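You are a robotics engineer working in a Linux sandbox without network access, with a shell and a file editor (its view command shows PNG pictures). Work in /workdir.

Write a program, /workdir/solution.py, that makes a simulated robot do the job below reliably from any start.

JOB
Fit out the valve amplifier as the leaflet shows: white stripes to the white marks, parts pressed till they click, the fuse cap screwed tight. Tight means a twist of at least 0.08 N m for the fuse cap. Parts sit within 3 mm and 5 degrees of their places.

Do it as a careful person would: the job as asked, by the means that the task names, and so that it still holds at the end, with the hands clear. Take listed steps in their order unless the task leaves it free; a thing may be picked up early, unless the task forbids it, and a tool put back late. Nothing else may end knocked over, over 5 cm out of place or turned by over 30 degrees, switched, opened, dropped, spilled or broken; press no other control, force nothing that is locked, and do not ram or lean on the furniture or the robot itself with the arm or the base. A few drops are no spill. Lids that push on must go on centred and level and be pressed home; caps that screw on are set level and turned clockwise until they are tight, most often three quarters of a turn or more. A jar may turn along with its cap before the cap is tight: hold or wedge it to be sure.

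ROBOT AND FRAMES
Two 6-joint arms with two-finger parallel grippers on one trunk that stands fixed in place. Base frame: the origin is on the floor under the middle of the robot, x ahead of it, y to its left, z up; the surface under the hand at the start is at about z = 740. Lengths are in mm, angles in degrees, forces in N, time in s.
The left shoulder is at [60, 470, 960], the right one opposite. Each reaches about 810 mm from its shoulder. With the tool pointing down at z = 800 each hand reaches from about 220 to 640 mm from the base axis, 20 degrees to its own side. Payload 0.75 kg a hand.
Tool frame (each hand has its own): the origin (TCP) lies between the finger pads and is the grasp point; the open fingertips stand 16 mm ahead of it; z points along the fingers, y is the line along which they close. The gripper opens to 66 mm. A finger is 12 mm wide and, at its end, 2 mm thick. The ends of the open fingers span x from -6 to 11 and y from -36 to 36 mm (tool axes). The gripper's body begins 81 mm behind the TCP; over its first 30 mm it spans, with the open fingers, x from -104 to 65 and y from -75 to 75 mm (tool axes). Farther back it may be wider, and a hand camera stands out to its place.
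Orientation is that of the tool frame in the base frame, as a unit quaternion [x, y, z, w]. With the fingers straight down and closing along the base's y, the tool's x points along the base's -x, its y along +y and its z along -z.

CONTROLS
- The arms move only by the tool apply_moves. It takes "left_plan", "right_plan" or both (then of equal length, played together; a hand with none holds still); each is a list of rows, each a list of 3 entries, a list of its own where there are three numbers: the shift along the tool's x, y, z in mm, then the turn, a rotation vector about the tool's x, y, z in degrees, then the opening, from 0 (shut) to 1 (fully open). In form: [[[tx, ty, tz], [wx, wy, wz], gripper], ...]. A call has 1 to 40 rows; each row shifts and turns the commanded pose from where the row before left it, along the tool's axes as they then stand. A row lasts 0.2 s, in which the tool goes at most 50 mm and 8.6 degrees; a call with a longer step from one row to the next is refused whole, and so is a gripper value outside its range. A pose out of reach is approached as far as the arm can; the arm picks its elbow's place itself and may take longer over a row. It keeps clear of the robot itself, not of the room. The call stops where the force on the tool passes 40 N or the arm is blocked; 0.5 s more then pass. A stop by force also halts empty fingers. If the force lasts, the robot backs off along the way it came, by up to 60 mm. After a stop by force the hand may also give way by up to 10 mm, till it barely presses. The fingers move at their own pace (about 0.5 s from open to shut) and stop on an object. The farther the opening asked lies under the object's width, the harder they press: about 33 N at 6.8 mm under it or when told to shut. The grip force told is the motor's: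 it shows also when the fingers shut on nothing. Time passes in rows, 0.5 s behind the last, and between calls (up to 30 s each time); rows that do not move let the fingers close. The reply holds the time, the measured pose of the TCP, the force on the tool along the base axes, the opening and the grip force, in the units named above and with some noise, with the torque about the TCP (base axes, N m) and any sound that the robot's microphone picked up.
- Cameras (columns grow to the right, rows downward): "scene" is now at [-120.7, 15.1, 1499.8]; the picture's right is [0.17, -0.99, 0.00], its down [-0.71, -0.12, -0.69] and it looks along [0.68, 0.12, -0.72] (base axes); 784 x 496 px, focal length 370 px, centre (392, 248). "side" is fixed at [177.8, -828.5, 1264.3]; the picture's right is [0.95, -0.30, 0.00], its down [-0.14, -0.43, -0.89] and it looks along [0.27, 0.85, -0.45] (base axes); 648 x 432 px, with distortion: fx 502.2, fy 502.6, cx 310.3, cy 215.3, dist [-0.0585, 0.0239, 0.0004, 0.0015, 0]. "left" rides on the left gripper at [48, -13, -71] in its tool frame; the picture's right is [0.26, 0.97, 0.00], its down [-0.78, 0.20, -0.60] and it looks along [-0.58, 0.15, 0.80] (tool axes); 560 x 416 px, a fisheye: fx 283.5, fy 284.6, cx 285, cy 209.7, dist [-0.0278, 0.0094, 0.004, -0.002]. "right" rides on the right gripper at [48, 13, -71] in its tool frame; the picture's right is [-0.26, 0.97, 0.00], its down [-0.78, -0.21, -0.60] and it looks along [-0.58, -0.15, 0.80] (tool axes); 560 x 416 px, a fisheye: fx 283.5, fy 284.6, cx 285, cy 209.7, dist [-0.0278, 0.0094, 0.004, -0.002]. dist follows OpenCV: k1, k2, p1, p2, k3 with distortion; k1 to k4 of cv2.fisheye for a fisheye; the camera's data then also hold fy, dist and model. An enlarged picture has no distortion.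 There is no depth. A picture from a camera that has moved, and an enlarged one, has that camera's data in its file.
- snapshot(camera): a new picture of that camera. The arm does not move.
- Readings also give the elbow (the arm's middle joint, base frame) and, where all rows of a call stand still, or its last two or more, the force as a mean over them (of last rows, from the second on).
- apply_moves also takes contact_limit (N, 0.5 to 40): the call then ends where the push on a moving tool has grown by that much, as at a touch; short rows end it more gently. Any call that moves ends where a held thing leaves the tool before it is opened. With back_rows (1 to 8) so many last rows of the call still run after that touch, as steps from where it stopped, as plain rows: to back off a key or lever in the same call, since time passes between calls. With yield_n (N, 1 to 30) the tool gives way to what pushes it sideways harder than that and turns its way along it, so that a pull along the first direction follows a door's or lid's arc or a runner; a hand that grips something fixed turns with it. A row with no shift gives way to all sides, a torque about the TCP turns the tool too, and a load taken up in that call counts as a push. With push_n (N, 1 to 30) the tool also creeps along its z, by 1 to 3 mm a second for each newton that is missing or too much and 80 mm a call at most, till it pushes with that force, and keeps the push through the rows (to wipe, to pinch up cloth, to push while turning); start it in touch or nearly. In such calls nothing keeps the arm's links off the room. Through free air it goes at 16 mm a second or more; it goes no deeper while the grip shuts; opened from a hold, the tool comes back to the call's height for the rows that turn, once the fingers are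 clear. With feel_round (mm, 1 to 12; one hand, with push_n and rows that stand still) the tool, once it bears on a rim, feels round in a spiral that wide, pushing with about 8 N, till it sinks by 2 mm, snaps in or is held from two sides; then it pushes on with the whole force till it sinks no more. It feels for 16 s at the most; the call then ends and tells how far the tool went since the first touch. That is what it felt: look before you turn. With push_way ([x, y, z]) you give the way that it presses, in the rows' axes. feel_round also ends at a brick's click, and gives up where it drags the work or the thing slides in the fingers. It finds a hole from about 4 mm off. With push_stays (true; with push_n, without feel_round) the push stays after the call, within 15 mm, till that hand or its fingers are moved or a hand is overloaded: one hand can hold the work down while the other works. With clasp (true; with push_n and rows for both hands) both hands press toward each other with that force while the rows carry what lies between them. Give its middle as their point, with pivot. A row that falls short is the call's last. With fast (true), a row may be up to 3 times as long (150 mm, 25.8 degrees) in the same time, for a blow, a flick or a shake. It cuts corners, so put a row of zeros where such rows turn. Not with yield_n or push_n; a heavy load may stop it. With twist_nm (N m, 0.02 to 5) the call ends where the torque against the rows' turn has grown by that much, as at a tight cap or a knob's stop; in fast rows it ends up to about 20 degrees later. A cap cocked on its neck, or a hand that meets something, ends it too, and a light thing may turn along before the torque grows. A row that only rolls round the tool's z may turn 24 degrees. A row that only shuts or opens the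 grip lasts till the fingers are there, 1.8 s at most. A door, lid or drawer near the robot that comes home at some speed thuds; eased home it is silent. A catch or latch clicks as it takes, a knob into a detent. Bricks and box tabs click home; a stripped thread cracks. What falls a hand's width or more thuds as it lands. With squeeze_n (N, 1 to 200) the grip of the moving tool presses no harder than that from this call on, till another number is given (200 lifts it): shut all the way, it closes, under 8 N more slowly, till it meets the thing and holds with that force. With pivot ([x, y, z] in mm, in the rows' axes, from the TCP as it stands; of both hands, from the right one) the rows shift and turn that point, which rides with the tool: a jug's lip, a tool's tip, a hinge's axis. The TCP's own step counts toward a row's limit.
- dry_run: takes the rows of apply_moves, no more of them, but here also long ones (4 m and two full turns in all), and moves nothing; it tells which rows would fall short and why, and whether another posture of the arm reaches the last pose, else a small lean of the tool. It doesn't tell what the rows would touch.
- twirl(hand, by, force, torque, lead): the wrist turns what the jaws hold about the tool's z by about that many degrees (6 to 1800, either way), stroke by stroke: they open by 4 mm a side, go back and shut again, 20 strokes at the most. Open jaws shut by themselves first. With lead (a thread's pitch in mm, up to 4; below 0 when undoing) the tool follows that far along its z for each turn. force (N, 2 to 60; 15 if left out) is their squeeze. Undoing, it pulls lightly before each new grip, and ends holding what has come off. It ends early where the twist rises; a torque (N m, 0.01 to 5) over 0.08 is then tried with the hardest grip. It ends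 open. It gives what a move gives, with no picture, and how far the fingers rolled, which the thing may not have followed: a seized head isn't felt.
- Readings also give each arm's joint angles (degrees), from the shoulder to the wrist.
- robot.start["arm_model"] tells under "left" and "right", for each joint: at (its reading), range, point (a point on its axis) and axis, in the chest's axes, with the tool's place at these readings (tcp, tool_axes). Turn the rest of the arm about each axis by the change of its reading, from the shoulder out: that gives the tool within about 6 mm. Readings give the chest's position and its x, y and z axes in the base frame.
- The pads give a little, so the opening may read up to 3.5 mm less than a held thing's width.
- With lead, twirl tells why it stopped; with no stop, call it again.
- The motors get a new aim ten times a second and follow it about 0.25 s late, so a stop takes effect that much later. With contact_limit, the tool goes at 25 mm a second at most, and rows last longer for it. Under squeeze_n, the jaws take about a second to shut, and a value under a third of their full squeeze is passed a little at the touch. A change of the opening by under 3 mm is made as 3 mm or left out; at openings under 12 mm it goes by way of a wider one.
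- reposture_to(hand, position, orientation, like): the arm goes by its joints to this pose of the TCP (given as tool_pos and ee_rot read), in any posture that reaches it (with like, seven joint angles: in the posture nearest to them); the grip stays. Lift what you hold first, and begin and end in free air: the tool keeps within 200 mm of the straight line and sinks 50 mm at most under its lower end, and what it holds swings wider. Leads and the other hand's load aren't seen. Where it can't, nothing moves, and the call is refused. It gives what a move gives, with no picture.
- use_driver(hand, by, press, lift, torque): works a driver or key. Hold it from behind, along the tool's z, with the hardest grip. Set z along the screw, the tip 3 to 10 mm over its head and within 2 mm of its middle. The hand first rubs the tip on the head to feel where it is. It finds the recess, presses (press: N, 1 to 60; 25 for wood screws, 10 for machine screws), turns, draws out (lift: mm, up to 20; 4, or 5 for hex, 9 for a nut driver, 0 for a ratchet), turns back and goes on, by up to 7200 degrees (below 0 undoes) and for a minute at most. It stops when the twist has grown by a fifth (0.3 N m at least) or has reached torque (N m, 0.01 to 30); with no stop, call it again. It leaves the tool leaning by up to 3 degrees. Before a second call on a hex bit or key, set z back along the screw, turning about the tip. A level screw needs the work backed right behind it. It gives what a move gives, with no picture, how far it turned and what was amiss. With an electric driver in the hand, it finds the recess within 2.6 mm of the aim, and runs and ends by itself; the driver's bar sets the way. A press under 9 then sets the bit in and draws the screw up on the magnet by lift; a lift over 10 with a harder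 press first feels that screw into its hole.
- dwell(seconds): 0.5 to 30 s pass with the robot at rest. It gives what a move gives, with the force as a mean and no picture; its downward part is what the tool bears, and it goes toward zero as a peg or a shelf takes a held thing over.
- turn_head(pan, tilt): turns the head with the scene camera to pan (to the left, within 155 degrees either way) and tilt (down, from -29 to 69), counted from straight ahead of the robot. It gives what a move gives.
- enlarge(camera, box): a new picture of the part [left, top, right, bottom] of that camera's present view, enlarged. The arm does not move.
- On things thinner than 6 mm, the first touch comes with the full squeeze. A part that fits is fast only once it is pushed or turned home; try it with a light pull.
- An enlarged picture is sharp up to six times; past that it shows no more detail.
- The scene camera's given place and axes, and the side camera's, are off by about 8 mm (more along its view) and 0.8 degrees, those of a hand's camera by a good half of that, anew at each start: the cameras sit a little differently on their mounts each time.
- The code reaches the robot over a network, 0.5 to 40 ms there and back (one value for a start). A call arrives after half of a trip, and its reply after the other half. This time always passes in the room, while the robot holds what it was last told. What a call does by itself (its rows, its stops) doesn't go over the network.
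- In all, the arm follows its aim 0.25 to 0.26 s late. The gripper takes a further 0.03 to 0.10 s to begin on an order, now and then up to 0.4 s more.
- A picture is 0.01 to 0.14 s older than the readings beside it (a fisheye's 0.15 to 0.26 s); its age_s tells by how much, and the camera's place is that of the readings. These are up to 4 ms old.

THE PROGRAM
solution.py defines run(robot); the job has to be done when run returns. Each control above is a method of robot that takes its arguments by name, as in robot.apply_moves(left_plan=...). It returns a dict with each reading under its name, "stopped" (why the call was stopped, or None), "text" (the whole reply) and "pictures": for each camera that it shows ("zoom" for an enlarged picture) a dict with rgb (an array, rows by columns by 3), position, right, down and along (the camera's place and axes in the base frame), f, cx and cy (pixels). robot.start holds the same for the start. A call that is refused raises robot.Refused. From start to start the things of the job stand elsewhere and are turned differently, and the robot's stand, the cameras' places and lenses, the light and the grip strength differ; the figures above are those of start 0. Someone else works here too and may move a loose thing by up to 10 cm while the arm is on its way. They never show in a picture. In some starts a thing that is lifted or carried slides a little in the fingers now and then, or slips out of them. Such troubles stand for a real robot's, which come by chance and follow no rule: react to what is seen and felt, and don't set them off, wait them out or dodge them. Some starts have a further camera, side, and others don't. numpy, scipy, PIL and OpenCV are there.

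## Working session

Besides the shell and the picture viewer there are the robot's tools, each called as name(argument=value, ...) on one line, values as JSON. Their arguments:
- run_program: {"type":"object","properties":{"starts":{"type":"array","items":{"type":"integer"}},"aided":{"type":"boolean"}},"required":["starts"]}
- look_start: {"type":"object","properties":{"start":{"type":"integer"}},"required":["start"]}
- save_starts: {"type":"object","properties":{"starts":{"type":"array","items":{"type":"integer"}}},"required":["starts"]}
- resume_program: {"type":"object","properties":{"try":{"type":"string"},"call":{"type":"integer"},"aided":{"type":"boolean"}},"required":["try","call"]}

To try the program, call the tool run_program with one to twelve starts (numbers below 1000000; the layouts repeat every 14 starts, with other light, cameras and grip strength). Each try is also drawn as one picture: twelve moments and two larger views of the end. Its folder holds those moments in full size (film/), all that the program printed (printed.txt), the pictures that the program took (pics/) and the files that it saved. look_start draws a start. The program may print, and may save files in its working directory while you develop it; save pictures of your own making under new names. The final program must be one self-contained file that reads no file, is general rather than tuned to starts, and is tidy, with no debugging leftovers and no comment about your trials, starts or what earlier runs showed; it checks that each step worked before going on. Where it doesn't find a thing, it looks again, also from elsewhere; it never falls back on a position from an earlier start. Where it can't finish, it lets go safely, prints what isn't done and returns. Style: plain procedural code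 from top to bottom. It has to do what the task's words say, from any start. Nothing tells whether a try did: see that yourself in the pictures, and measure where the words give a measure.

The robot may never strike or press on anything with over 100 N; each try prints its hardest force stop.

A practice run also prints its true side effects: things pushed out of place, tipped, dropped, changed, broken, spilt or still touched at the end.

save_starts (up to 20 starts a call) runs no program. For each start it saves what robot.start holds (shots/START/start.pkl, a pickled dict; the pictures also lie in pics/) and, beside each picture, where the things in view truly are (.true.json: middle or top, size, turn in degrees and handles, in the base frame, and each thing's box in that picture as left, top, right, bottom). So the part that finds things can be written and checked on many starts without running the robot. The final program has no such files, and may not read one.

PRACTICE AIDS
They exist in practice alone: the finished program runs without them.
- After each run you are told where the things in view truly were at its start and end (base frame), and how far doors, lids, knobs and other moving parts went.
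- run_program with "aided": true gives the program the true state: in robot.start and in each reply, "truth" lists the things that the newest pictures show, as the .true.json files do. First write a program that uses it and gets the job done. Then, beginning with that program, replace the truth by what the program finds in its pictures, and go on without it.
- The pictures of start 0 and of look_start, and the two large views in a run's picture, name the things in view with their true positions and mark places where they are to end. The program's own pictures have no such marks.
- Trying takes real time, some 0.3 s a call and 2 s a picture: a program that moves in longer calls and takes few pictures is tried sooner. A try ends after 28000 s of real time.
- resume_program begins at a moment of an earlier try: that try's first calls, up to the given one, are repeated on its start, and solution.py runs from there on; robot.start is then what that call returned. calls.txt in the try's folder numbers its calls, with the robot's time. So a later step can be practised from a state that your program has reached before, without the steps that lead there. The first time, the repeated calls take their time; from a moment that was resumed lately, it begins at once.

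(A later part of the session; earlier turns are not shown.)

```bash
cd /workdir; grep -E "foot|---" runs/026_start30/out.txt | cut -d' ' -f4- | sed -e 's/  */ /g' | cut -c1-170
```

```text
--- [ 62.54 50.03 34.79 -0.24 95.61 137.42]
foot 24 [ 0.05 -1.28 -6.84] short [ 0.01 -0.46 -0.43 0.23 0.37 -0.17] raw [50.3 35.6 94.1]
foot 23 [ 0.04 -1.28 -5.61] short [ 0.01 -0.47 -0.19 0.23 0.16 -0.17] raw [50.2 35.6 94.1]
foot 22 [-0.5 -0.93 -4.52] short [ 0. -0.48 0.05 0.23 0.09 -0.17] raw [50.2 35.6 93.9]
foot 21 [-0.14 -1.38 -6.72] short [ 0.02 -0.53 -0.28 0.23 0.29 -0.17] raw [50.2 36.2 93.5]
foot 20 [ 1.12 -1.82 -10.21] short [-0. -0.56 -0.9 0.22 0.59 -0.17] raw [50.2 37.1 93. ]
foot 19 [ 1. -1.85 -9.8 ] short [ 0. -0.53 -0.87 0.22 0.58 -0.17] raw [50.1 37.3 92.8]
foot 18 [ 0.87 -1.71 -9.21] short [-0. -0.54 -0.75 0.22 0.51 -0.16] raw [50.1 37.4 92.6]
foot 17 [ 0.83 -1.63 -8.02] short [-0.01 -0.52 -0.55 0.22 0.34 -0.16] raw [50.1 37.5 92.6]
foot 16 [-0.01 -1.25 -7.04] short [ 0.01 -0.53 -0.35 0.23 0.36 -0.16] raw [50.1 37.5 92.3]
foot 15 [-0. -1.25 -5.91] short [ 0.01 -0.52 -0.14 0.23 0.16 -0.16] raw [50. 37.5 92.3]
foot 14 [-0.14 -0.85 -5.81] short [-0.02 -0.55 -0.08 0.22 0.19 -0.16] raw [50. 37.7 92.1]
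foot 13 [ 0.75 -1.43 -7.72] short [-0.02 -0.53 -0.47 0.22 0.33 -0.16] raw [50. 38.3 91.7]
foot 12 [ 0.45 -1.18 -6.54] short [-0.02 -0.5 -0.3 0.22 0.24 -0.16] raw [50. 38.4 91.6]
foot 11 [ 0.49 -1.41 -6.84] short [-0.01 -0.53 -0.3 0.22 0.22 -0.16] raw [50. 38.6 91.4]
foot 10 [ 0.59 -1.53 -7.51] short [-0. -0.51 -0.48 0.22 0.35 -0.16] raw [49.9 39. 91.1]
foot 9 [ 0.57 -1.52 -6.32] short [-0. -0.5 -0.26 0.22 0.14 -0.16] raw [49.9 39. 91.1]
foot 6 [ 0.41 -1.63 -8.12] short [ 0.01 -0.54 -0.52 0.23 0.45 -0.16] raw [49.9 39.9 90.2]
foot 3 [-0.03 -1.19 -6.02] short [ 0. -0.56 -0.09 0.22 0.18 -0.26] raw [49.9 40.1 89.9]
foot 0 [-0.45 -0.81 -4.63] short [-0.01 -0.53 0.11 0.22 0.09 -0.26] raw [49.9 40.5 89.4]
foot -3 [-0.93 -0.66 -3.7 ] short [ 0. -0.51 0.26 0.23 0.05 -0.26] raw [49.8 40.9 88.9]
foot -6 [ 0.61 -1.45 -7. ] short [-0.01 -0.48 -0.42 0.22 0.35 -0.26] raw [49.8 42.1 88. ]
foot -9 [ 0.23 -1.31 -4.22] short [-0. -0.43 0. 0.22 -0.02 -0.26] raw [49.8 42.2 87.8]
foot -12 [-0.74 -0.52 -3.13] short [-0.01 -0.37 0.11 0.22 0.13 -0.26] raw [49.8 42.6 87.1]
foot -15 [-0.88 -0.32 -2.02] short [-0.02 -0.35 0.28 0.22 -0.01 -0.26] raw [49.8 42.9 86.7]
foot -18 [-0.14 -0.85 -2.43] short [-0.02 -0.28 0.07 0.22 -0.02 -0.26] raw [49.8 43.6 86.2]
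--- [ 43.24 40.65 51.21 0.16 88.12 148.22]
foot 24 [-0.14 -0.03 0.68] short [ 0.09 -0.1 0.32 -0.17 -0.28 0.22] raw [40.9 51.5 87.1]
foot 23 [-0.24 -0.03 1.68] short [ 0.1 -0.09 0.49 -0.17 -0.45 0.22] raw [40.9 51.5 87.1]
foot 22 [-0.34 0.07 2.69] short [ 0.1 -0.09 0.67 -0.17 -0.61 0.22] raw [40.9 51.5 87.1]
foot 21 [-1.51 1.11 3.59] short [ 0.1 -0.07 0.81 -0.17 -0.42 0.22] raw [40.9 51.5 86.7]
foot 20 [-0.72 0.3 1.79] short [ 0.07 -0.07 0.46 -0.08 -0.3 0.22] raw [40.9 52. 86.4]
foot 19 [-0.38 -0.03 1.57] short [ 0.07 -0.02 0.33 -0.08 -0.29 0.22] raw [40.9 52.3 86.2]
foot 18 [ 0.09 -0.3 0.47] short [ 0.06 -0. 0.1 -0.09 -0.16 0.22] raw [40.9 52.7 85.9]
foot 17 [ 0.1 -0.4 1.38] short [ 0.06 0.01 0.25 -0.08 -0.35 0.22] raw [40.9 52.7 85.9]
foot 16 [-0.54 0.12 2.38] short [ 0.07 0.03 0.4 -0.08 -0.33 0.22] raw [40.9 52.7 85.7]
foot 15 [-0.43 0.11 3.28] short [ 0.06 0.05 0.54 -0.08 -0.51 0.22] raw [40.9 52.7 85.7]
foot 14 [-0.98 0.46 3.5 ] short [ 0.07 0.03 0.62 -0.08 -0.44 0.22] raw [40.9 52.8 85.5]
foot 13 [-1.29 0.56 3.2 ] short [ 0.09 0.05 0.51 -0.08 -0.28 0.22] raw [40.9 53. 85.1]
foot 12 [-1.17 0.55 3.18] short [ 0.08 0.1 0.42 -0.08 -0.21 0.22] raw [40.9 53.3 84.9]
foot 11 [-1.06 0.54 4.09] short [ 0.07 0.12 0.56 -0.08 -0.39 0.22] raw [40.9 53.3 84.9]
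foot 10 [-1.47 0.74 4.29] short [ 0.09 0.14 0.56 -0.08 -0.31 0.22] raw [40.9 53.4 84.6]
foot 9 [-1.34 0.71 5.08] short [ 0.08 0.18 0.65 -0.08 -0.45 0.22] raw [40.9 53.5 84.6]
foot 6 [-0.43 0.01 3.49] short [ 0.07 0.23 0.25 -0.08 -0.29 0.22] raw [40.9 54.3 83.9]
foot 3 [-1.73 0.99 5.81] short [ 0.08 0.28 0.6 -0.08 -0.34 0.22] raw [40.9 54.4 83.5]
foot 0 [-0.83 0.41 3.82] short [ 0.07 0.35 0.1 -0.08 -0.05 0.22] raw [40.9 55.3 82.7]
foot -3 [-1.42 0.49 6.38] short [ 0.1 0.43 0.43 -0.07 -0.36 0.22] raw [41. 55.4 82.5]
foot -6 [-1.76 1.22 7.39] short [ 0.07 0.54 0.44 -0.08 -0.24 0.22] raw [41. 55.8 81.9]
foot -9 [-1.9 1.25 7.5 ] short [ 0.08 0.53 0.47 -0.08 -0.26 0.22] raw [41.1 56.1 81.4]
foot -12 [-1.91 1.17 8. ] short [ 0.08 0.64 0.37 -0.08 -0.22 0.22] raw [41.1 56.6 80.9]
foot -15 [-1.86 1.23 7.93] short [ 0.08 0.6 0.43 -0.08 -0.27 0.22] raw [41.2 56.9 80.5]
foot -18 [-1.95 1.21 8.49] short [ 0.08 0.73 0.3 -0.08 -0.18 0.22] raw [41.3 57.4 79.9]
```

```bash
cd /workdir; wc -l src/*.py dev/*.py dev/*.sh; cat src/10_geo.py src/15_arm.py src/20_fit.py
```

```text
   186 src/10_geo.py
    78 src/15_arm.py
   221 src/20_fit.py
    60 src/30_models.py
   122 src/32_parts.py
    32 src/35_hand.py
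   150 src/40_move.py
    89 src/45_look.py
   223 src/50_find.py
   126 src/55_room.py
   264 src/60_plan.py
   141 src/65_start.py
   101 src/70_slide.py
   276 src/75_pick.py
   219 src/80_fit.py
    98 src/90_run.py
     7 dev/all.py
    63 dev/dv.py
    27 dev/e1.py
    21 dev/e2.py
    24 dev/e3.py
    33 dev/e4.py
    18 dev/e5.py
    22 dev/e6.py
    23 dev/e7.py
    39 dev/kin.py
    35 dev/lib0.py
    66 dev/mock.py
    13 dev/mont.py
    53 dev/mv0.py
    48 dev/mv1.py
    15 dev/off.py
     8 dev/sub.py
    25 dev/sv.py
    42 dev/tr.py
   106 dev/wrap.py
    68 dev/x0.py
    46 dev/x1.py
    14 dev/y1.py
    20 dev/y2.py
     9 dev/y3.py
     2 dev/build.sh
     3 dev/go.sh
  3236 total
"""Fit out the valve amplifier with two arms, as its leaflet shows."""
import itertools

import cv2
import numpy as np
from scipy.linalg import expm
from scipy.ndimage import gaussian_filter1d, maximum_filter1d
from scipy.optimize import least_squares
from scipy.spatial import ConvexHull
from scipy.spatial.transform import Rotation

# ---------------------------------------------------------------------------------------------
# Poses (4 x 4 matrices; millimetres and degrees) and convex solids
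# ---------------------------------------------------------------------------------------------
X, Y, Z = np.eye(3)
norm, inv = np.linalg.norm, np.linalg.inv


class Record:
    """A bundle of named values."""

    def __init__(self, **values):
        vars(self).update(values)


def unit(v):
    v = np.asarray(v, float)
    return v / np.maximum(norm(v, axis=-1, keepdims=True), 1e-9)


def wrap(a):
    return (a + 180) % 360 - 180


def sin(a):
    return np.sin(np.radians(a))


def cos(a):
    return np.cos(np.radians(a))


def atan2(y, x):
    return np.degrees(np.arctan2(y, x))


def acos(value):
    return np.degrees(np.arccos(np.clip(value, -1, 1)))


def angle(a, b):
    return acos(unit(a) @ unit(b))


def shift(x=0., y=0., z=0.):
    return np.array([[1., 0, 0, x], [0, 1, 0, y], [0, 0, 1, z], [0, 0, 0, 1]])


def rx(a):
    c, s = cos(a), sin(a)
    return np.array([[1, 0, 0, 0], [0, c, -s, 0], [0, s, c, 0], [0, 0, 0, 1.]])


def ry(a):
    c, s = cos(a), sin(a)
    return np.array([[c, 0, s, 0], [0, 1, 0, 0], [-s, 0, c, 0], [0, 0, 0, 1.]])


def rz(a):
    c, s = cos(a), sin(a)
    return np.array([[c, -s, 0, 0], [s, c, 0, 0], [0, 0, 1, 0], [0, 0, 0, 1.]])


def frame(position, axes=np.eye(3)):
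    T = np.eye(4)
    T[:3, :3], T[:3, 3] = axes, position
    return T


def along(position, z, x_hint):
    """The pose with this z axis whose x axis is nearest to the hint."""
    y = unit(np.cross(z, x_hint))
    return frame(position, np.column_stack([np.cross(y, unit(z)), y, unit(z)]))


def carry(T, points):
    """The points moved by T, or by each of an array of poses."""
    if T.ndim > 2:
        return points @ np.swapaxes(T[..., :3, :3], -1, -2) + T[..., None, :3, 3]
    return np.asarray(points, float) @ T[:3, :3].T + T[:3, 3]


def turn_of(T):
    return np.degrees(Rotation.from_matrix(T[:3, :3]).as_rotvec())


def turned(rotation_vector, position=(0, 0, 0)):
    return frame(position, Rotation.from_rotvec(np.radians(rotation_vector)).as_matrix())


def heading(v):
    return atan2(v[1], v[0])


def between(A, B, share):
    T = A @ turned(turn_of(inv(A) @ B) * share)
    T[:3, 3] = A[:3, 3] + share * (B[:3, 3] - A[:3, 3])
    return T


def screw(twist):
    v, w = twist[:3], twist[3:]
    return expm(np.array([[0, -w[2], w[1], v[0]], [w[2], 0, -w[0], v[1]], [-w[1], w[0], 0, v[2]], [0, 0, 0, 0]]))


def freedom(T, slide, swing):
    """Twists (rows) that shift along and turn about the axes of T by so much each."""
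    rows = [np.r_[T[:3, i] * s, 0, 0, 0] for i, s in enumerate(slide) if s]
    spins = [T[:3, i] * np.radians(s) for i, s in enumerate(swing) if s]
    return np.array(rows + [np.r_[np.cross(T[:3, 3], w), w] for w in spins]).reshape(-1, 6)


def ring_points(radius, z, count=16, centre=(0, 0)):
    a = np.arange(count) * 360 / count
    return np.column_stack([centre[0] + radius * cos(a), centre[1] + radius * sin(a), np.full(count, float(z))])


def hull(points):
    """A convex solid: its corners and its faces' planes (rows n, d with n . x + d <= 0 inside)."""
    points = np.asarray(points, float)
    planes = np.unique(np.round(ConvexHull(points).equations, 5), axis=0)
    middle = (points.min(0) + points.max(0)) / 2
    return Record(points=points, planes=planes, middle=middle, reach=norm(points - middle, axis=1).max())


def block(xs, ys, zs):
    return hull(list(itertools.product(xs, ys, zs)))


def drum(radius, z0, z1, centre=(0, 0), top_radius=None):
    return hull(np.vstack([ring_points(radius, z0, 16, centre), ring_points(top_radius or radius, z1, 16, centre)]))


def placed(T, solids):
    back = inv(T)
    return [Record(points=carry(T, s.points), planes=s.planes @ back, middle=carry(T, s.middle), reach=s.reach)
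            for s in solids]


def depth_outside(solid, points):
    return (points @ solid.planes[:, :3].T + solid.planes[:, 3]).max(-1)


def gap(points, solids):
    """No more than the distance from the solids to the nearest of the points (of each set of them)."""
    return np.min([depth_outside(solid, points).min(-1) for solid in solids], 0)


def skin(solid, step):
    """Points all over a solid's surface, about a step apart."""
    low, high = solid.points.min(0), solid.points.max(0)
    grid = np.array(list(itertools.product(*[np.linspace(a, b, int((b - a) / step) + 2) for a, b in zip(low, high)])))
    depth = depth_outside(solid, grid)
    return np.vstack([solid.points, grid[(depth < 0.1) & (depth > -0.6 * step)]])


def hidden(points, eye, solids, grow=-0.4):
    """Which of the points the solids (grown by so much) hide from the eye."""
    covered = np.zeros(len(points), bool)
    if not len(points):
        return covered
    middle = points.mean(0)
    extent, way = norm(points - middle, axis=1).max(), eye - middle
    for solid in solids:
        nearest = middle + way * np.clip((solid.middle - middle) @ way / (way @ way), 0, 1)
        if norm(solid.middle - nearest) > solid.reach + extent + 1:
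            continue
        at_point = points @ solid.planes[:, :3].T + solid.planes[:, 3] - grow
        at_eye = solid.planes[:, :3] @ eye + solid.planes[:, 3] - grow
        slope = at_eye - at_point
        cross = -at_point / np.where(np.abs(slope) < 1e-9, 1e-9, slope)
        enter = np.where(slope < 0, cross, 0).max(1)
        leave = np.where(slope >= 0, cross, 1).min(1)
        covered |= np.maximum(enter, 0) < np.minimum(leave, 1)
    return covered


# ---------------------------------------------------------------------------------------------
# The arms: waist, shoulder, elbow, forearm roll, wrist pitch, wrist roll
# ---------------------------------------------------------------------------------------------
HANDS = ("left", "right")
OTHER = {"left": "right", "right": "left"}
SIDE = {"left": -1, "right": 1}
SHOULDER = {"left": np.array([60., 470, 960]), "right": np.array([60., -470, 960])}
UPPER_ARM, ELBOW_OFFSET, FOREARM, WRIST = 305.85, 11.23, 300., 199.7
LOWEST = np.array([-175., -104, 2, -175, 4, -175])
HIGHEST = np.array([175., 70, 178, 175, 126, 175])
STIFFNESS = np.array([0.75, 4.6, 4.0, 0.17, 0.65, 0.18])     # N m a degree
OPENING = 66.
DOWN = ry(180)
arms = {hand: Record(offsets=np.zeros(7)) for hand in HANDS}


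def links(hand, q):
    """The frames of the six joints (each turns about its z, y, y, x, y, x) and of the tool."""
    s = SIDE[hand]
    waist = shift(*SHOULDER[hand]) @ rz(s * q[0])
    upper = waist @ ry(q[1] + ELBOW_OFFSET)
    fore = upper @ shift(z=UPPER_ARM) @ ry(q[2] - ELBOW_OFFSET - 90)
    rolled = fore @ shift(FOREARM) @ rx(s * q[3])
    pitched = rolled @ ry(q[4])
    last = pitched @ rx(s * q[5])
    return [waist, upper, fore, rolled, pitched, last, last @ shift(WRIST) @ ry(90)]


def forward(hand, q):
    return links(hand, q)[-1]


def posture(hand, T, slack=4.):
    """The joint angles that reach T (or each of an array of poses); NaN where they would come
    within the slack (millimetres, degrees) of the arm's limits."""
    wrist = T[..., :3, 3] - WRIST * T[..., :3, 2] - SHOULDER[hand]
    far, waist = norm(wrist, axis=-1), atan2(wrist[..., 1], wrist[..., 0])
    bend = acos((far ** 2 - UPPER_ARM ** 2 - FOREARM ** 2) / (2 * UPPER_ARM * FOREARM))
    rise = 90 - acos(wrist[..., 2] / far) + atan2(FOREARM * sin(bend), UPPER_ARM + FOREARM * cos(bend))
    ahead = np.stack([cos(waist) * cos(bend - rise), sin(waist) * cos(bend - rise), -sin(bend - rise)], -1)
    left = np.stack([-sin(waist), cos(waist), 0 * waist], -1)
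    M = np.stack([ahead, left, np.cross(ahead, left)], -2) @ T[..., :3, :3]
    q = np.stack([SIDE[hand] * waist, 90 - rise - ELBOW_OFFSET, bend + ELBOW_OFFSET,
                  SIDE[hand] * atan2(M[..., 1, 2], -M[..., 2, 2]), acos(M[..., 0, 2]),
                  SIDE[hand] * atan2(M[..., 0, 1], -M[..., 0, 0])], -1)
    motors, margins = q - arms[hand].offsets[:6], slack * np.array([1, 0.3, 1, 1, 1, 1])
    good = (far < UPPER_ARM + FOREARM - slack) & ((motors > LOWEST + margins) & (motors < HIGHEST - margins)).all(-1)
    return np.where(good[..., None], q, np.nan)


def strain(q):
    """How awkward a posture is: 0 when easy, infinite when out of reach."""
    beyond = (np.maximum(q - [90, 60, 150, 100, 108, 150], 0) / [30, 10, 10, 40, 10, 15]
              + np.maximum([-90, -70, 46, -100, 30, -150] - q, 0) / [30, 10, 16, 40, 12, 15])
    return np.nan_to_num((beyond ** 2).sum(-1), nan=np.inf)


def jacobian(hand, q, point=(0, 0, 0)):
    """Rows, one a joint: how a point of the tool moves (metres a radian) and how the tool turns."""
    frames = links(hand, q)
    axes = np.array([F[:3, i] for F, i in zip(frames, (2, 1, 1, 0, 1, 0))])
    axes[[0, 3, 5]] *= SIDE[hand]
    levers = carry(frames[-1], point) - np.array([F[:3, 3] for F in frames[:6]])
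    return np.hstack([np.cross(axes, levers) / 1000, axes])


def shoulder_load(hand, q):
    """The torque (N m) of the arm's weight about the shoulder."""
    frames = links(hand, q)
    return sum(weight * carry(inv(frames[0]), frames[i][:3, 3])[0] for i, weight in ((2, 7.9), (4, 7.5), (6, 3))) / 1000


def lead(hand, q, way):
    """How far the motors' aims have to be ahead for the joints to move in these ways (+1, -1)."""
    load = shoulder_load(hand, q)
    sag = jacobian(hand, q, (-17, 0, -100))[:, 2] * [0, 0, 1.25, 5, 2, 16] - [0, 0.16 * load, 0, 0, 0, 0]
    return sag + way * np.array([0.13, 0.17 + 0.085 * load, 0.35, 0.16, 0.17, 0.13])

# ---------------------------------------------------------------------------------------------
# Fitting outline models to pictures
# An outline is an array of rows: point (3), tangent (3), a vector towards the brighter side (3;
# zero where either side may be brighter) and a weight.
# ---------------------------------------------------------------------------------------------
def view_of(picture, camera):
    """A picture without distortion, made ready for fitting; camera is its pose."""
    rgb = cv2.GaussianBlur(np.asarray(picture["rgb"], np.float32), (0, 0), 0.9)
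    light = np.log(rgb + 20)
    slopes = [cv2.Sobel(light, cv2.CV_32F, dx, 1 - dx, scale=1 / 8) for dx in (1, 0)]
    grain = np.percentile(np.abs(slopes[0]), 40)
    return Record(raw=picture["rgb"], rgb=rgb, slopes=slopes, camera=camera, f=picture["f"], size=np.array(rgb.shape[1::-1]),
                  centre=np.array([picture["cx"], picture["cy"]]) - 0.5, faint=0.012 + 4 * grain,
                  maps={}, covers=[], free=np.ones(rgb.shape[:2], np.float32))


def project(view, points):
    q = carry(inv(view.camera), points)
    return view.f * q[..., :2] / np.maximum(q[..., 2:], 1) + view.centre


def sight(view, pixel):
    pixel = np.asarray(pixel, float)
    flat = (pixel - view.centre) / view.f
    return unit(np.concatenate([flat, np.ones(flat.shape[:-1] + (1,))], -1)) @ view.camera[:3, :3].T


def on_level(view, pixel, z):
    ray = sight(view, pixel)
    return view.camera[:3, 3] + ray * ((z - view.camera[2, 3]) / ray[..., 2:])


def inside(view, pixels, border=3):
    return ((pixels >= border) & (pixels < view.size - border)).all(-1)


def sample(image, pixels):
    pixels = np.asarray(pixels, np.float32)
    grid = pixels.reshape(len(pixels), -1, 2)
    values = cv2.remap(image, grid, None, cv2.INTER_LINEAR, borderMode=cv2.BORDER_REPLICATE)
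    return values.reshape(pixels.shape[:-1] + image.shape[2:])


def line_edge(a, b, bright=(0, 0, 0), weight=1., step=3.):
    a, b = np.asarray(a, float), np.asarray(b, float)
    count = max(1, round(norm(b - a) / step))
    rows = np.tile(np.r_[a, unit(b - a), bright, weight], (count, 1))
    rows[:, :3] += np.outer((np.arange(count) + 0.5) / count, b - a)
    return rows


def round_edge(centre, radius, outside=0, upward=0, weight=1., step=3.):
    """A level circle; outside and upward (1, 0 or -1) tell which side of it is brighter."""
    count = max(8, round(2 * np.pi * radius / step))
    out = ring_points(1, 0, count)
    return np.column_stack([centre + radius * out, np.cross(Z, out), outside * out + upward * Z,
                            np.full(count, weight)])


def flank_edges(eye, centre, low, high, outside=0, weight=1., step=3.):
    """The two outlines of an upright cone's flank between low and high, each (radius, z)."""
    (r0, z0), (r1, z1) = low, high
    to_eye = eye - [centre[0], centre[1], z0]
    share = (r0 + to_eye[2] * (r1 - r0) / (z1 - z0)) / max(norm(to_eye[:2]), 1e-6)
    if abs(share) >= 0.98:
        return np.zeros((0, 10))
    rows = []
    for side in (-1, 1):
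        a = heading(to_eye) + side * np.degrees(np.arccos(share))
        out = np.array([cos(a), sin(a), 0])
        rows.append(line_edge(np.r_[centre[:2], z0] + r0 * out, np.r_[centre[:2], z1] + r1 * out,
                              outside * out, weight, step))
    return np.vstack(rows)


def trace(view, outline, T, twists):
    """The outline's visible points in the picture, with their normals and how the twists move them."""
    eye = view.camera[:3, 3]
    rows = outline(carry(inv(T), eye))
    points = carry(T, rows[:, :3])
    pixels = project(view, points)
    seen = inside(view, pixels) & ((points - eye) @ view.camera[:3, 2] > 15)
    seen[seen] = ~hidden(points[seen], eye, view.covers, 0.8)
    if view.free is not None and len(rows):
        seen &= sample(view.free, pixels) > 0.5
    rows, points, pixels = rows[seen], points[seen], pixels[seen]
    tangent = project(view, points + 0.1 * rows[:, 3:6] @ T[:3, :3].T) - pixels
    normal = unit(tangent) @ [[0, 1], [-1, 0]]
    side = ((project(view, points + 0.1 * rows[:, 6:9] @ T[:3, :3].T) - pixels) * normal).sum(1)
    signed = np.abs(side) > 1e-3
    normal[signed & (side < 0)] *= -1
    moved = points + 0.01 * (twists[:, None, :3] + np.cross(twists[:, None, 3:], points))
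    flow = (project(view, moved) - pixels) / 0.01
    squeezed = norm(tangent, axis=1) * norm(points - eye, axis=1) / (0.1 * view.f)
    return Record(pixels=pixels, normal=normal, signed=signed, flow=flow, rows=rows,
                  weight=rows[:, 9] * np.clip(squeezed, 0.1, 1))


def edge_strength(view, across, lengthwise, signed):
    """0 to 1: how clearly the colour steps across an edge, given the slopes across and along it."""
    step = np.where(signed, 1.4 * across @ np.float32([0.25, 0.55, 0.2]), norm(across, axis=-1) / 1.6)
    step = np.maximum(step - 0.6 * norm(lengthwise, axis=-1), 0)
    return step, step ** 2 / (step ** 2 + view.faint ** 2)


def edge_maps(view, cell):
    """Edge strength in cells of so many pixels, for 12 signed and 6 unsigned directions."""
    if cell not in view.maps:
        if "fine" not in view.maps:
            gx, gy = view.slopes
            luminance = np.float32([0.25, 0.55, 0.2]) * 1.4
            view.maps["fine"] = fine = [None] * 18
            for k in range(6):
                c, s = np.float32(cos(30 * k)), np.float32(sin(30 * k))
                across, lengthwise = gx * c + gy * s, gy * c - gx * s
                spoil = 0.45 * np.sqrt(cv2.transform(lengthwise ** 2, np.ones((1, 3))))
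                step = cv2.transform(across, luminance[None])
                colour = np.sqrt(cv2.transform(across ** 2, np.ones((1, 3)))) / 1.6
                for index, value in ((k, step), (k + 6, -step), (k + 12, colour)):
                    value = np.maximum(value - spoil, 0) ** 2
                    fine[index] = value / (value + np.float32(view.faint ** 2))
        maps = []
        for fine in view.maps["fine"]:
            near = cv2.dilate(cv2.blur(fine, (2, 2)), np.ones((cell + 1, cell + 1), np.uint8))
            near = cv2.blur(near, (cell + 1, cell + 1))[cell // 2::cell, cell // 2::cell]
            maps.append(np.pad(near - 0.6 * cv2.blur(near, (9, 9)), 1))
        view.maps[cell] = np.array(maps)
    return view.maps[cell]


def edge_layers(traced):
    direction = np.round(atan2(traced.normal[:, 1], traced.normal[:, 0]) / 30).astype(int)
    return np.where(traced.signed, direction % 12, 12 + direction % 6)


def rough_scores(view, traced, offsets, cell):
    """How well the traced outline lies on edges for each row of offsets (amounts of its twists)."""
    maps = edge_maps(view, cell)
    pixels = traced.pixels + np.tensordot(offsets, traced.flow, 1)
    cells = np.clip((pixels / cell + 1).astype(int), 0, np.array(maps.shape[:0:-1]) - 1)
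    return maps[edge_layers(traced), cells[..., 1], cells[..., 0]] @ traced.weight


def rough_guesses(views, outline, T, twists, count):
    """The likeliest poses on a grid over the twists' range, as amounts of the twists."""
    traces = [trace(view, outline, T, twists) for view in views]
    flow = np.concatenate([t.flow.reshape(len(twists), -1) for t in traces], 1)
    if flow.shape[1] < 20:
        return [np.zeros(len(twists))]
    modes, spans, _ = np.linalg.svd(flow / np.sqrt(flow.shape[1] / 2), full_matrices=False)
    for cell in (3, 4, 6, 8, 12, 16, 24):
        steps = np.floor(2.6 * spans / cell + 0.3).astype(int)
        if np.prod(2. * steps + 1) < 20000:
            break
    grid = np.array(list(itertools.product(*[np.arange(-n, n + 1) for n in steps])))
    offsets = grid * cell / np.maximum(spans, 1e-6) @ modes.T
    near = norm(offsets, axis=1) < 3.2
    grid, offsets = grid[near], offsets[near]
    total = sum(t.weight.sum() for t in traces)
    score = sum(rough_scores(v, t, offsets, cell) for v, t in zip(views, traces)) / total
    score -= 0.004 * (offsets ** 2).sum(1)
    guesses = []
    for _ in range(count):
        best = score.argmax()
        if score[best] > -9:
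            guesses.append((offsets[best], cell))
        score[np.abs(grid - grid[best]).max(1) <= 1] = -10
    return guesses


def edge_candidates(view, traced, reach):
    """For each point, the offsets along its normal of the four clearest edges, and their strengths."""
    n = traced.normal[:, None, None]
    t = n @ [[0, 1], [-1, 0]]
    offsets = np.arange(-reach - 1, reach + 2.)
    pixels = traced.pixels[:, None, None] + offsets[:, None, None] * n + np.array([-1.5, 0, 1.5])[:, None] * t
    gx, gy = (sample(slope, pixels).mean(2) for slope in view.slopes)
    step, strength = edge_strength(view, gx * n[..., 0] + gy * n[..., 1], gx * t[..., 0] + gy * t[..., 1],
                                   traced.signed[:, None])
    left, middle, right = step[:, :-2], step[:, 1:-1], step[:, 2:]
    peak = np.where((middle > left) & (middle >= right), strength[:, 1:-1], 0)
    exact = offsets[1:-1] + np.clip(0.5 * (right - left) / np.maximum(2 * middle - left - right, 1e-9), -0.5, 0.5)
    order = np.argsort(-peak * (1 - 0.3 * np.abs(exact) / reach), axis=1)[:, :4]
    return np.take_along_axis(exact, order, 1), np.take_along_axis(peak, order, 1)


def settle(views, outline, T0, twists, amounts, blur, sharp):
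    """Pull the outline onto the nearest edges, ever more narrowly."""
    found = Record(pose=screw(amounts @ twists) @ T0, score=0., support=0., amounts=amounts,
                   spread=np.eye(len(twists)))
    for width in [w for w in (8, 5, 3, 2) if sharp < w <= blur] + [sharp, sharp]:
        traces = [(v, trace(v, outline, found.pose, twists)) for v in views]
        traces = [(v, t) for v, t in traces if len(t.weight)]
        if sum(len(t.weight) for _, t in traces) < 8:
            return found
        candidates = [edge_candidates(v, t, int(2.5 * width + 2)) for v, t in traces]
        offset, strength = (np.vstack([c[i] for c in candidates]) for i in (0, 1))
        slope = np.vstack([np.einsum("kni,ni->nk", t.flow, t.normal) for _, t in traces])
        weight = np.concatenate([t.weight for _, t in traces])
        change = np.zeros(len(twists))
        for _ in range(4):
            belief = strength * np.exp(-0.5 * ((offset - (slope @ change)[:, None]) / width) ** 2)
            share = belief / (belief.sum(1, keepdims=True) + 0.15) * weight[:, None] / (3 * width ** 2)
            information = (slope.T * share.sum(1)) @ slope + np.eye(len(twists))
            change = np.linalg.solve(information, slope.T @ (share * offset).sum(1) - found.amounts)
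        amounts = found.amounts + change
        support = belief.max(1) @ weight
        found = Record(pose=screw(amounts @ twists) @ T0, score=support / weight.sum(), support=support,
                       amounts=amounts, spread=np.linalg.inv(information))
    return found


def fit(views, outline, T, twists, tries=3, sharp=1.2):
    """The pose near T, within the twists' range, at which the outline best matches the pictures."""
    starts = [(np.zeros(len(twists)), 3)]
    if tries:
        starts += [g for g in rough_guesses(views, outline, T, twists, tries) if isinstance(g, tuple)]
    results = [settle(views, outline, T, twists, amounts, max(cell, 3), sharp) for amounts, cell in starts]
    return max(results, key=lambda r: r.support * (1 - 0.006 * r.amounts @ r.amounts))
```

```bash
cd /workdir; cat src/30_models.py src/32_parts.py src/35_hand.py
```

```text
# ---------------------------------------------------------------------------------------------
# The chassis. Its frame: the middle of the red deck, x to the right and y to the back as the
# leaflet shows it, z up.
# ---------------------------------------------------------------------------------------------
TABLE, MAT, LYING, DECK = 740., 748., 760., 788.
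LARGE_PINS = np.array([(0, -6.5), (8, 0), (-8, 0), (0, 9.5)])
SMALL_PINS = 0.7 * LARGE_PINS
SOCKETS = [(-105, -18, 14, 12.7, SMALL_PINS), (105, -18, 14, 12.7, SMALL_PINS), (-40, -12, 17, 17, LARGE_PINS),
           (40, -12, 17, 17, LARGE_PINS), (-30, 60, 17, 17, LARGE_PINS)]     # x, y, radius, height, holes
CLAMPS = [(25, 62), (73, 62)]
SHAFTS = [(-75, -70), (0, -70), (75, -70)]
FUSE_HOLDER = (118, 62)
TRANSFORMER = (-105, 52)
LETTERS = [(-46.9, [-87.35, -5.6, 0.15, 4.5, 7.05, 12.45, 15.1, 58.2, 62.55, 69.75, 76.25, 83.5, 89.5],
            [(-87, -84), (-72, -70), (-66, -64), (-12, -9), (15, 19), (56, 66), (70, 79), (89, 94)],
            [(-87, -84), (-72, -70), (-66, -64), (-12, -9), (-6, -2), (15, 19), (70, 79), (83, 94)]),
           (41.7, [106.75, 112.5, 116.85, 125.8], [(106, 111), (125, 130)], [(113, 116), (125, 130)])]
CHASSIS_SOLIDS = ([block((-140, 140), (-98, 98), (-48, 0)), block((-130, -80), (22, 82), (0, 40)),
                   block((-123, -87), (30, 74), (40, 51)), drum(9, 0, 20, FUSE_HOLDER)]
                  + [block((s * 140, s * 152), (-100, 100), (-48, 4)) for s in (-1, 1)]
                  + [drum(r, 0, h, (x, y)) for x, y, r, h, _ in SOCKETS]
                  + [drum(3.2, 0, 16, c) for c in SHAFTS] + [drum(19, 0, 12, c) for c in CLAMPS])


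def deck_edges():
    rows = []
    for x, y, radius, height, holes in SOCKETS:
        rows.append(round_edge((x, y, height), radius, -1))
        rows += [round_edge((x + a, y + b, height), 1.6 + radius / 20, 1, weight=0.6) for a, b in holes[:3]]
    marks = [(x, y - 22, 1.3) for x, y, *_ in SOCKETS] + [(x, y - 22, 0.85) for x, y in SHAFTS]
    for x, y, half in marks:
        for s in (-1, 1):
            rows.append(line_edge((x + s * half, y - 3, 0), (x + s * half, y + 3, 0), -s * X, 1.5, 1.5))
            rows.append(line_edge((x - 0.4, y + s * 3.6, 0), (x + 0.4, y + s * 3.6, 0), -s * Y, 1.5, 0.4))
    for y, stems, tops, bottoms in LETTERS:
        rows += [line_edge((x + s * 0.72, y - 1.5, 0), (x + s * 0.72, y + 2.5, 0), -s * X, 0.5, 2)
                 for x in stems for s in (-1, 1)]
        rows += [line_edge((a, y + s * 3.35, 0), (b, y + s * 3.35, 0), -s * Y, 1, 2)
                 for s, spans in ((1, tops), (-1, bottoms)) for a, b in spans]
    rows += [round_edge((x, y, 12), radius, weight=0.6) for x, y in CLAMPS for radius in (16.1, 18.9)]
    rows += [round_edge((x, y, 16), 2.2, weight=0.5) for x, y in SHAFTS]
    for s in (-1, 1):
        rows.append(line_edge((-138, s * 97.8, -0.2), (138, s * 97.8, -0.2), weight=0.5, step=5))
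        rows.append(line_edge((s * 139.9, -95, 0), (s * 139.9, 95, 0), -s * X, 0.4, 5))
        rows.append(line_edge((-105 + s * 25.1, 24, 0), (-105 + s * 25.1, 80, 0), s * X, 0.7))
        rows.append(line_edge((-128, 52 + s * 30.1, 0), (-82, 52 + s * 30.1, 0), s * Y, 0.7))
    return np.vstack(rows)


DECK_EDGES = deck_edges()


def chassis_outline(eye):
    rows = [DECK_EDGES, round_edge((*FUSE_HOLDER, 20), 8.9, weight=0.6, step=2),
            round_edge((*FUSE_HOLDER, 0), 9.05, 1, step=2), flank_edges(eye, FUSE_HOLDER, (9, 1), (9, 19), 1, step=2)]
    rows += [flank_edges(eye, (x, y), (r, 3), (r, h), -1, 0.6) for x, y, r, h, _ in SOCKETS[2:]]
    rows = np.vstack(rows)
    return rows[~hidden(rows[:, :3], eye, CHASSIS_SOLIDS[:-2])]



# ---------------------------------------------------------------------------------------------
# The parts. A part's frame: the middle of its foot, z up its axis, its white stripe towards -y.
# ---------------------------------------------------------------------------------------------
def end_edge(eye, radius, z, upward, outside, rim=1., crease=0., step=2.5):
    """The edge of a drum's upper (1) or lower (-1) end: where it is the outline, and where a crease."""
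    rows = round_edge((0, 0, z), radius, step=step)
    near = (rows[:, :2] * (eye - rows[:, :3])[:, :2]).sum(1) > 0
    face_seen = (eye[2] - z) * upward > 0
    outline = near != face_seen
    rows[outline, 6:9] = outside * (Z * upward + (unit(rows[outline, :3] * [1, 1, 0]) if face_seen else 0))
    rows[:, 9] = np.where(outline, rim, crease * face_seen)
    return rows[rows[:, 9] > 0]


def drum_edges(eye, radius, z0, z1, outside=0, weight=1., creases=(0, 0), bevel=0.):
    return [flank_edges(eye, (0, 0), (radius, z0 + 1), (radius, z1 - 1), outside, weight, 2.5),
            end_edge(eye, radius - bevel, z0, -1, outside, weight, creases[0]),
            end_edge(eye, radius - bevel, z1, 1, outside, weight, creases[1])]


def band_edges(eye, radius, z0, z1, step=2.5):
    rows = np.vstack([round_edge((0, 0, z), radius, 0, upward, 1.5, step) for z, upward in ((z0, 1), (z1, -1))])
    return rows[(unit(rows[:, :2]) * unit(eye - rows[:, :3])[:, :2]).sum(1) > 0.25]


def valve_outline(kind, eye):
    (radius, _), (_, neck), *glass = kind.profile
    rows = drum_edges(eye, radius, 0, neck, int(kind.colour == "dark"), 1.5, bevel=0.4)
    rows += [flank_edges(eye, (0, 0), a, b, 0, 0.8, 2.5) for a, b in zip(glass, glass[1:])]
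    rows.append(end_edge(eye, *glass[-1], 1, 0, 0.5))
    rows += [round_edge((0, 0, z), kind.mica[0], weight=0.3, step=2.5) for z in kind.mica[1:]]
    return rows


def capacitor_outline(kind, eye):
    return drum_edges(eye, kind.radius, 0, kind.height, bevel=0.8) + [band_edges(eye, kind.radius, 8, 11)]


def screen_outline(kind, eye):
    return drum_edges(eye, kind.radius, 0, kind.height, creases=(1, 1))


def knob_outline(kind, eye):
    return [*drum_edges(eye, kind.radius - 0.3, 0, kind.height, int(kind.colour == "dark")),
            end_edge(eye, kind.radius - 0.8, kind.height, 1, 0, 0, 0.7)]


def fuse_outline(kind, eye):
    return [flank_edges(eye, (0, 0), (2.8, 8), (2.8, 24.5), -1, 1, 1.5),
            flank_edges(eye, (0, 0), (3, 25), (3, 32), 0, 1, 1.5), band_edges(eye, 3, 7, 25, 1),
            end_edge(eye, 3, 32, 1, 0, 1, 1, 1), end_edge(eye, 3, 0, -1, 0, 1, 1, 1)]


def cover_outline(kind, eye):
    half, middle, rows = np.array([29, 35, kind.height / 2]), Z * kind.height / 2, []
    for axis, a, b in ((0, 1, 2), (1, 2, 0), (2, 0, 1)):
        for sa, sb in itertools.product((-1, 1), repeat=2):
            u, v, w = np.eye(3)[a] * sa, np.eye(3)[b] * sb, np.eye(3)[axis]
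            corner = middle + half * (u + v)
            faces = [n for n in (u, v) if (eye - corner) @ n > 0]
            if faces:
                outward = faces[0] * (half @ np.abs(faces[0])) - half * (u + v)
                rows.append(line_edge(corner - w * (half - 2), corner + w * (half - 2),
                                      -outward * (len(faces) == 1), 1 if len(faces) == 1 else 0.4))
    return rows


def part_kind(name, profile, colour, edges, paint, pins=0, mica=None):
    """profile: the radius at rising heights; paint: rows of colour, height from, height to, half width."""
    radius, height = max(r for r, _ in profile), profile[-1][1]
    kind = Record(name=name, profile=profile, colour=colour, paint=paint, pins=pins, mica=mica,
                  radius=radius, height=height)
    kind.outline = lambda eye: np.vstack(edges(kind, eye))
    kind.solids = [hull(np.vstack([ring_points(r, z, 12) for r, z in profile]))]
    kind.solids += [drum(0.72 * profile[0][0], -pins, 0)] if pins else []
    return kind


def drum_kind(name, radius, height, colour, edges, more_paint=()):
    return part_kind(name, [(radius, 0), (radius, height)], colour, edges,
                     [(colour, 3, height - 3, 0.7 * radius), *more_paint])


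LARGE = part_kind("large valve", [(15, 0), (15, 22), (13.4, 23), (21, 62), (19.7, 72.5), (13.3, 84), (12.6, 93),
                                  (8, 98.5), (4, 100)], "dark", valve_outline,
                  [("dark", 3, 19, 10), ("glass", 38, 72, 4)], 14, (11, 33.3, 78.3))
BROWN = part_kind("brown-based valve", [(15, 0), (15, 22), (14.4, 23), (14.4, 69), (11.6, 76), (6, 79.5)], "rust",
                  valve_outline, [("rust", 3, 19, 10), ("glass", 37, 61, 4)], 14, (11, 34, 62.8))
SMALL = part_kind("small valve", [(10.4, 0), (10.4, 16), (10.2, 17), (10.2, 47.5), (8.7, 53), (4, 56)], "dark",
                  valve_outline, [("dark", 2, 14, 7), ("glass", 29, 42, 3)], 10, (7.8, 27.5, 44))
CAPACITOR = drum_kind("capacitor", 15, 60, "blue", capacitor_outline)
SCREEN = drum_kind("screen", 18, 76, "grey", screen_outline, [("shaded", 12, 64, 9)])
GREY_KNOB = drum_kind("grey knob", 12.5, 18, "grey", knob_outline, [("mark", 18, 18, 1)])
BLACK_KNOB = drum_kind("black knob", 17, 18, "dark", knob_outline, [("mark", 18, 18, 1)])
CAP = drum_kind("fuse cap", 13, 25, "yellow", knob_outline)
FUSE = part_kind("fuse", [(3, 0), (3, 32)], "grey", fuse_outline, [("grey", 13, 23, 1)])
COVER = drum_kind("transformer cover", 29, 56, "dark", cover_outline)
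COVER.solids = [block((-29, 29), (-35, 35), (0, 56))]
for _kind in (LARGE, BROWN, SMALL, CAPACITOR, SCREEN, GREY_KNOB, BLACK_KNOB, CAP, FUSE, COVER):
    _kind.points = np.vstack([skin(solid, 12) for solid in _kind.solids])
LONG, KNOBS = [LARGE, BROWN, SMALL, SCREEN, CAPACITOR], [BLACK_KNOB, GREY_KNOB]
SEARCH_ORDER = [COVER, CAPACITOR, CAP, BLACK_KNOB, BROWN, LARGE, SCREEN, SMALL, GREY_KNOB, FUSE]

STANDS = [(90.5, y, 18.2, 12.6, 16) for y in (-80, 0, 80)] + [(-4.2, y, 13.2, 8.7, 12) for y in (-70, 70)]
FUSE_STAND = [(-4.2, 85, 8.2, 4.4, 10)]     # x, y, outer and inner radius, height
RIM = 4
TRAY_SOLIDS = [block((-160, 160), (-140, 140), (-8, 0))] + [
    solid for s in (-1, 1) for solid in (block((s * 154, s * 160), (-140, 140), (0, RIM)),
                                         block((-160, 160), (s * 134, s * 140), (0, RIM)))]


def tray_edges(stands):
    """In the frame of the middle of a tray's mat, with x along its longer sides."""
    rows = [round_edge((x, y, height), radius, outside, weight=2) for x, y, outer, inner, height in stands
            for radius, outside in ((outer, -1), (inner, 1))]
    for s, (inset, brighter) in itertools.product((-1, 1), ((0, -1), (6, 1))):
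        x, y = s * (160 - inset), s * (140 - inset)
        rows += [line_edge((x, -130, RIM), (x, 130, RIM), s * brighter * X, step=8),
                 line_edge((-150, y, RIM), (150, y, RIM), s * brighter * Y, step=8)]
    return np.vstack(rows)


# ---------------------------------------------------------------------------------------------
# The hand, in the tool frame
# ---------------------------------------------------------------------------------------------
MOUNT = {"left": turned([-31.14, -23.95, 72.41], [48, -12.7, -71]),
         "right": turned([-25.69, -33.34, 100.74], [48, 12.7, -71])}
FINGER = np.array([(16.5, -1, 9, 0, 1.5), (0, -6.8, 12.5, 1.5, 7), (-26, -16, 18, 4, 17.5),
                   (-42, -22, 25, 4, 26), (-72, -26, 26, 3, 26)])           # z, x from, x to, y from, y to
PAD, TIP = np.array([3.5, 0, 8]), np.array([4, 0, 16.5])
PALM = {hand: [block((-24, 24), (-75, 75), (-96, -72)), block((-28, 25), (-21, 21), (-135, -96)),
               block((-108, -28), (-23, 23), (-138, -96)), drum(35, -200, -135),
               block((40, 66), (SIDE[hand] * 13 - 13, SIDE[hand] * 13 + 13), (-90, -64))] for hand in HANDS}
FINGER_SOLIDS = {s: hull([(x, s * y, row[0]) for row in FINGER for x in row[1:3] for y in row[3:]]) for s in (-1, 1)}


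def finger_solids(width):
    return [placed(shift(y=s * width / 2), [solid])[0] for s, solid in FINGER_SOLIDS.items()]


def finger_edges(width):
    """The fingers' outlines as the hand's own camera sees them."""
    rows = []
    for s in (-1, 1):
        edges = [((9.45, 1.5, 14), (14.6, 11, -10), (0, 1, 1), 1)]
        if width > 18:
            edges += [((-1.9, 0.16, 14), (-15.85, 3.9, -26), (-1, -0.3, 0), 1),
                      ((-1, 0.25, 16.1), (7, -0.45, 17.2), (0, -1, 1), 2)]
        for a, b, bright, weight in edges:
            a, b = (np.array([a, b]) + [0, width / 2, 0]) * [1, s, 1]
            rows.append(line_edge(a, b, np.multiply(bright, [1, s, 1]), weight, 1.5))
    return np.vstack(rows)
```

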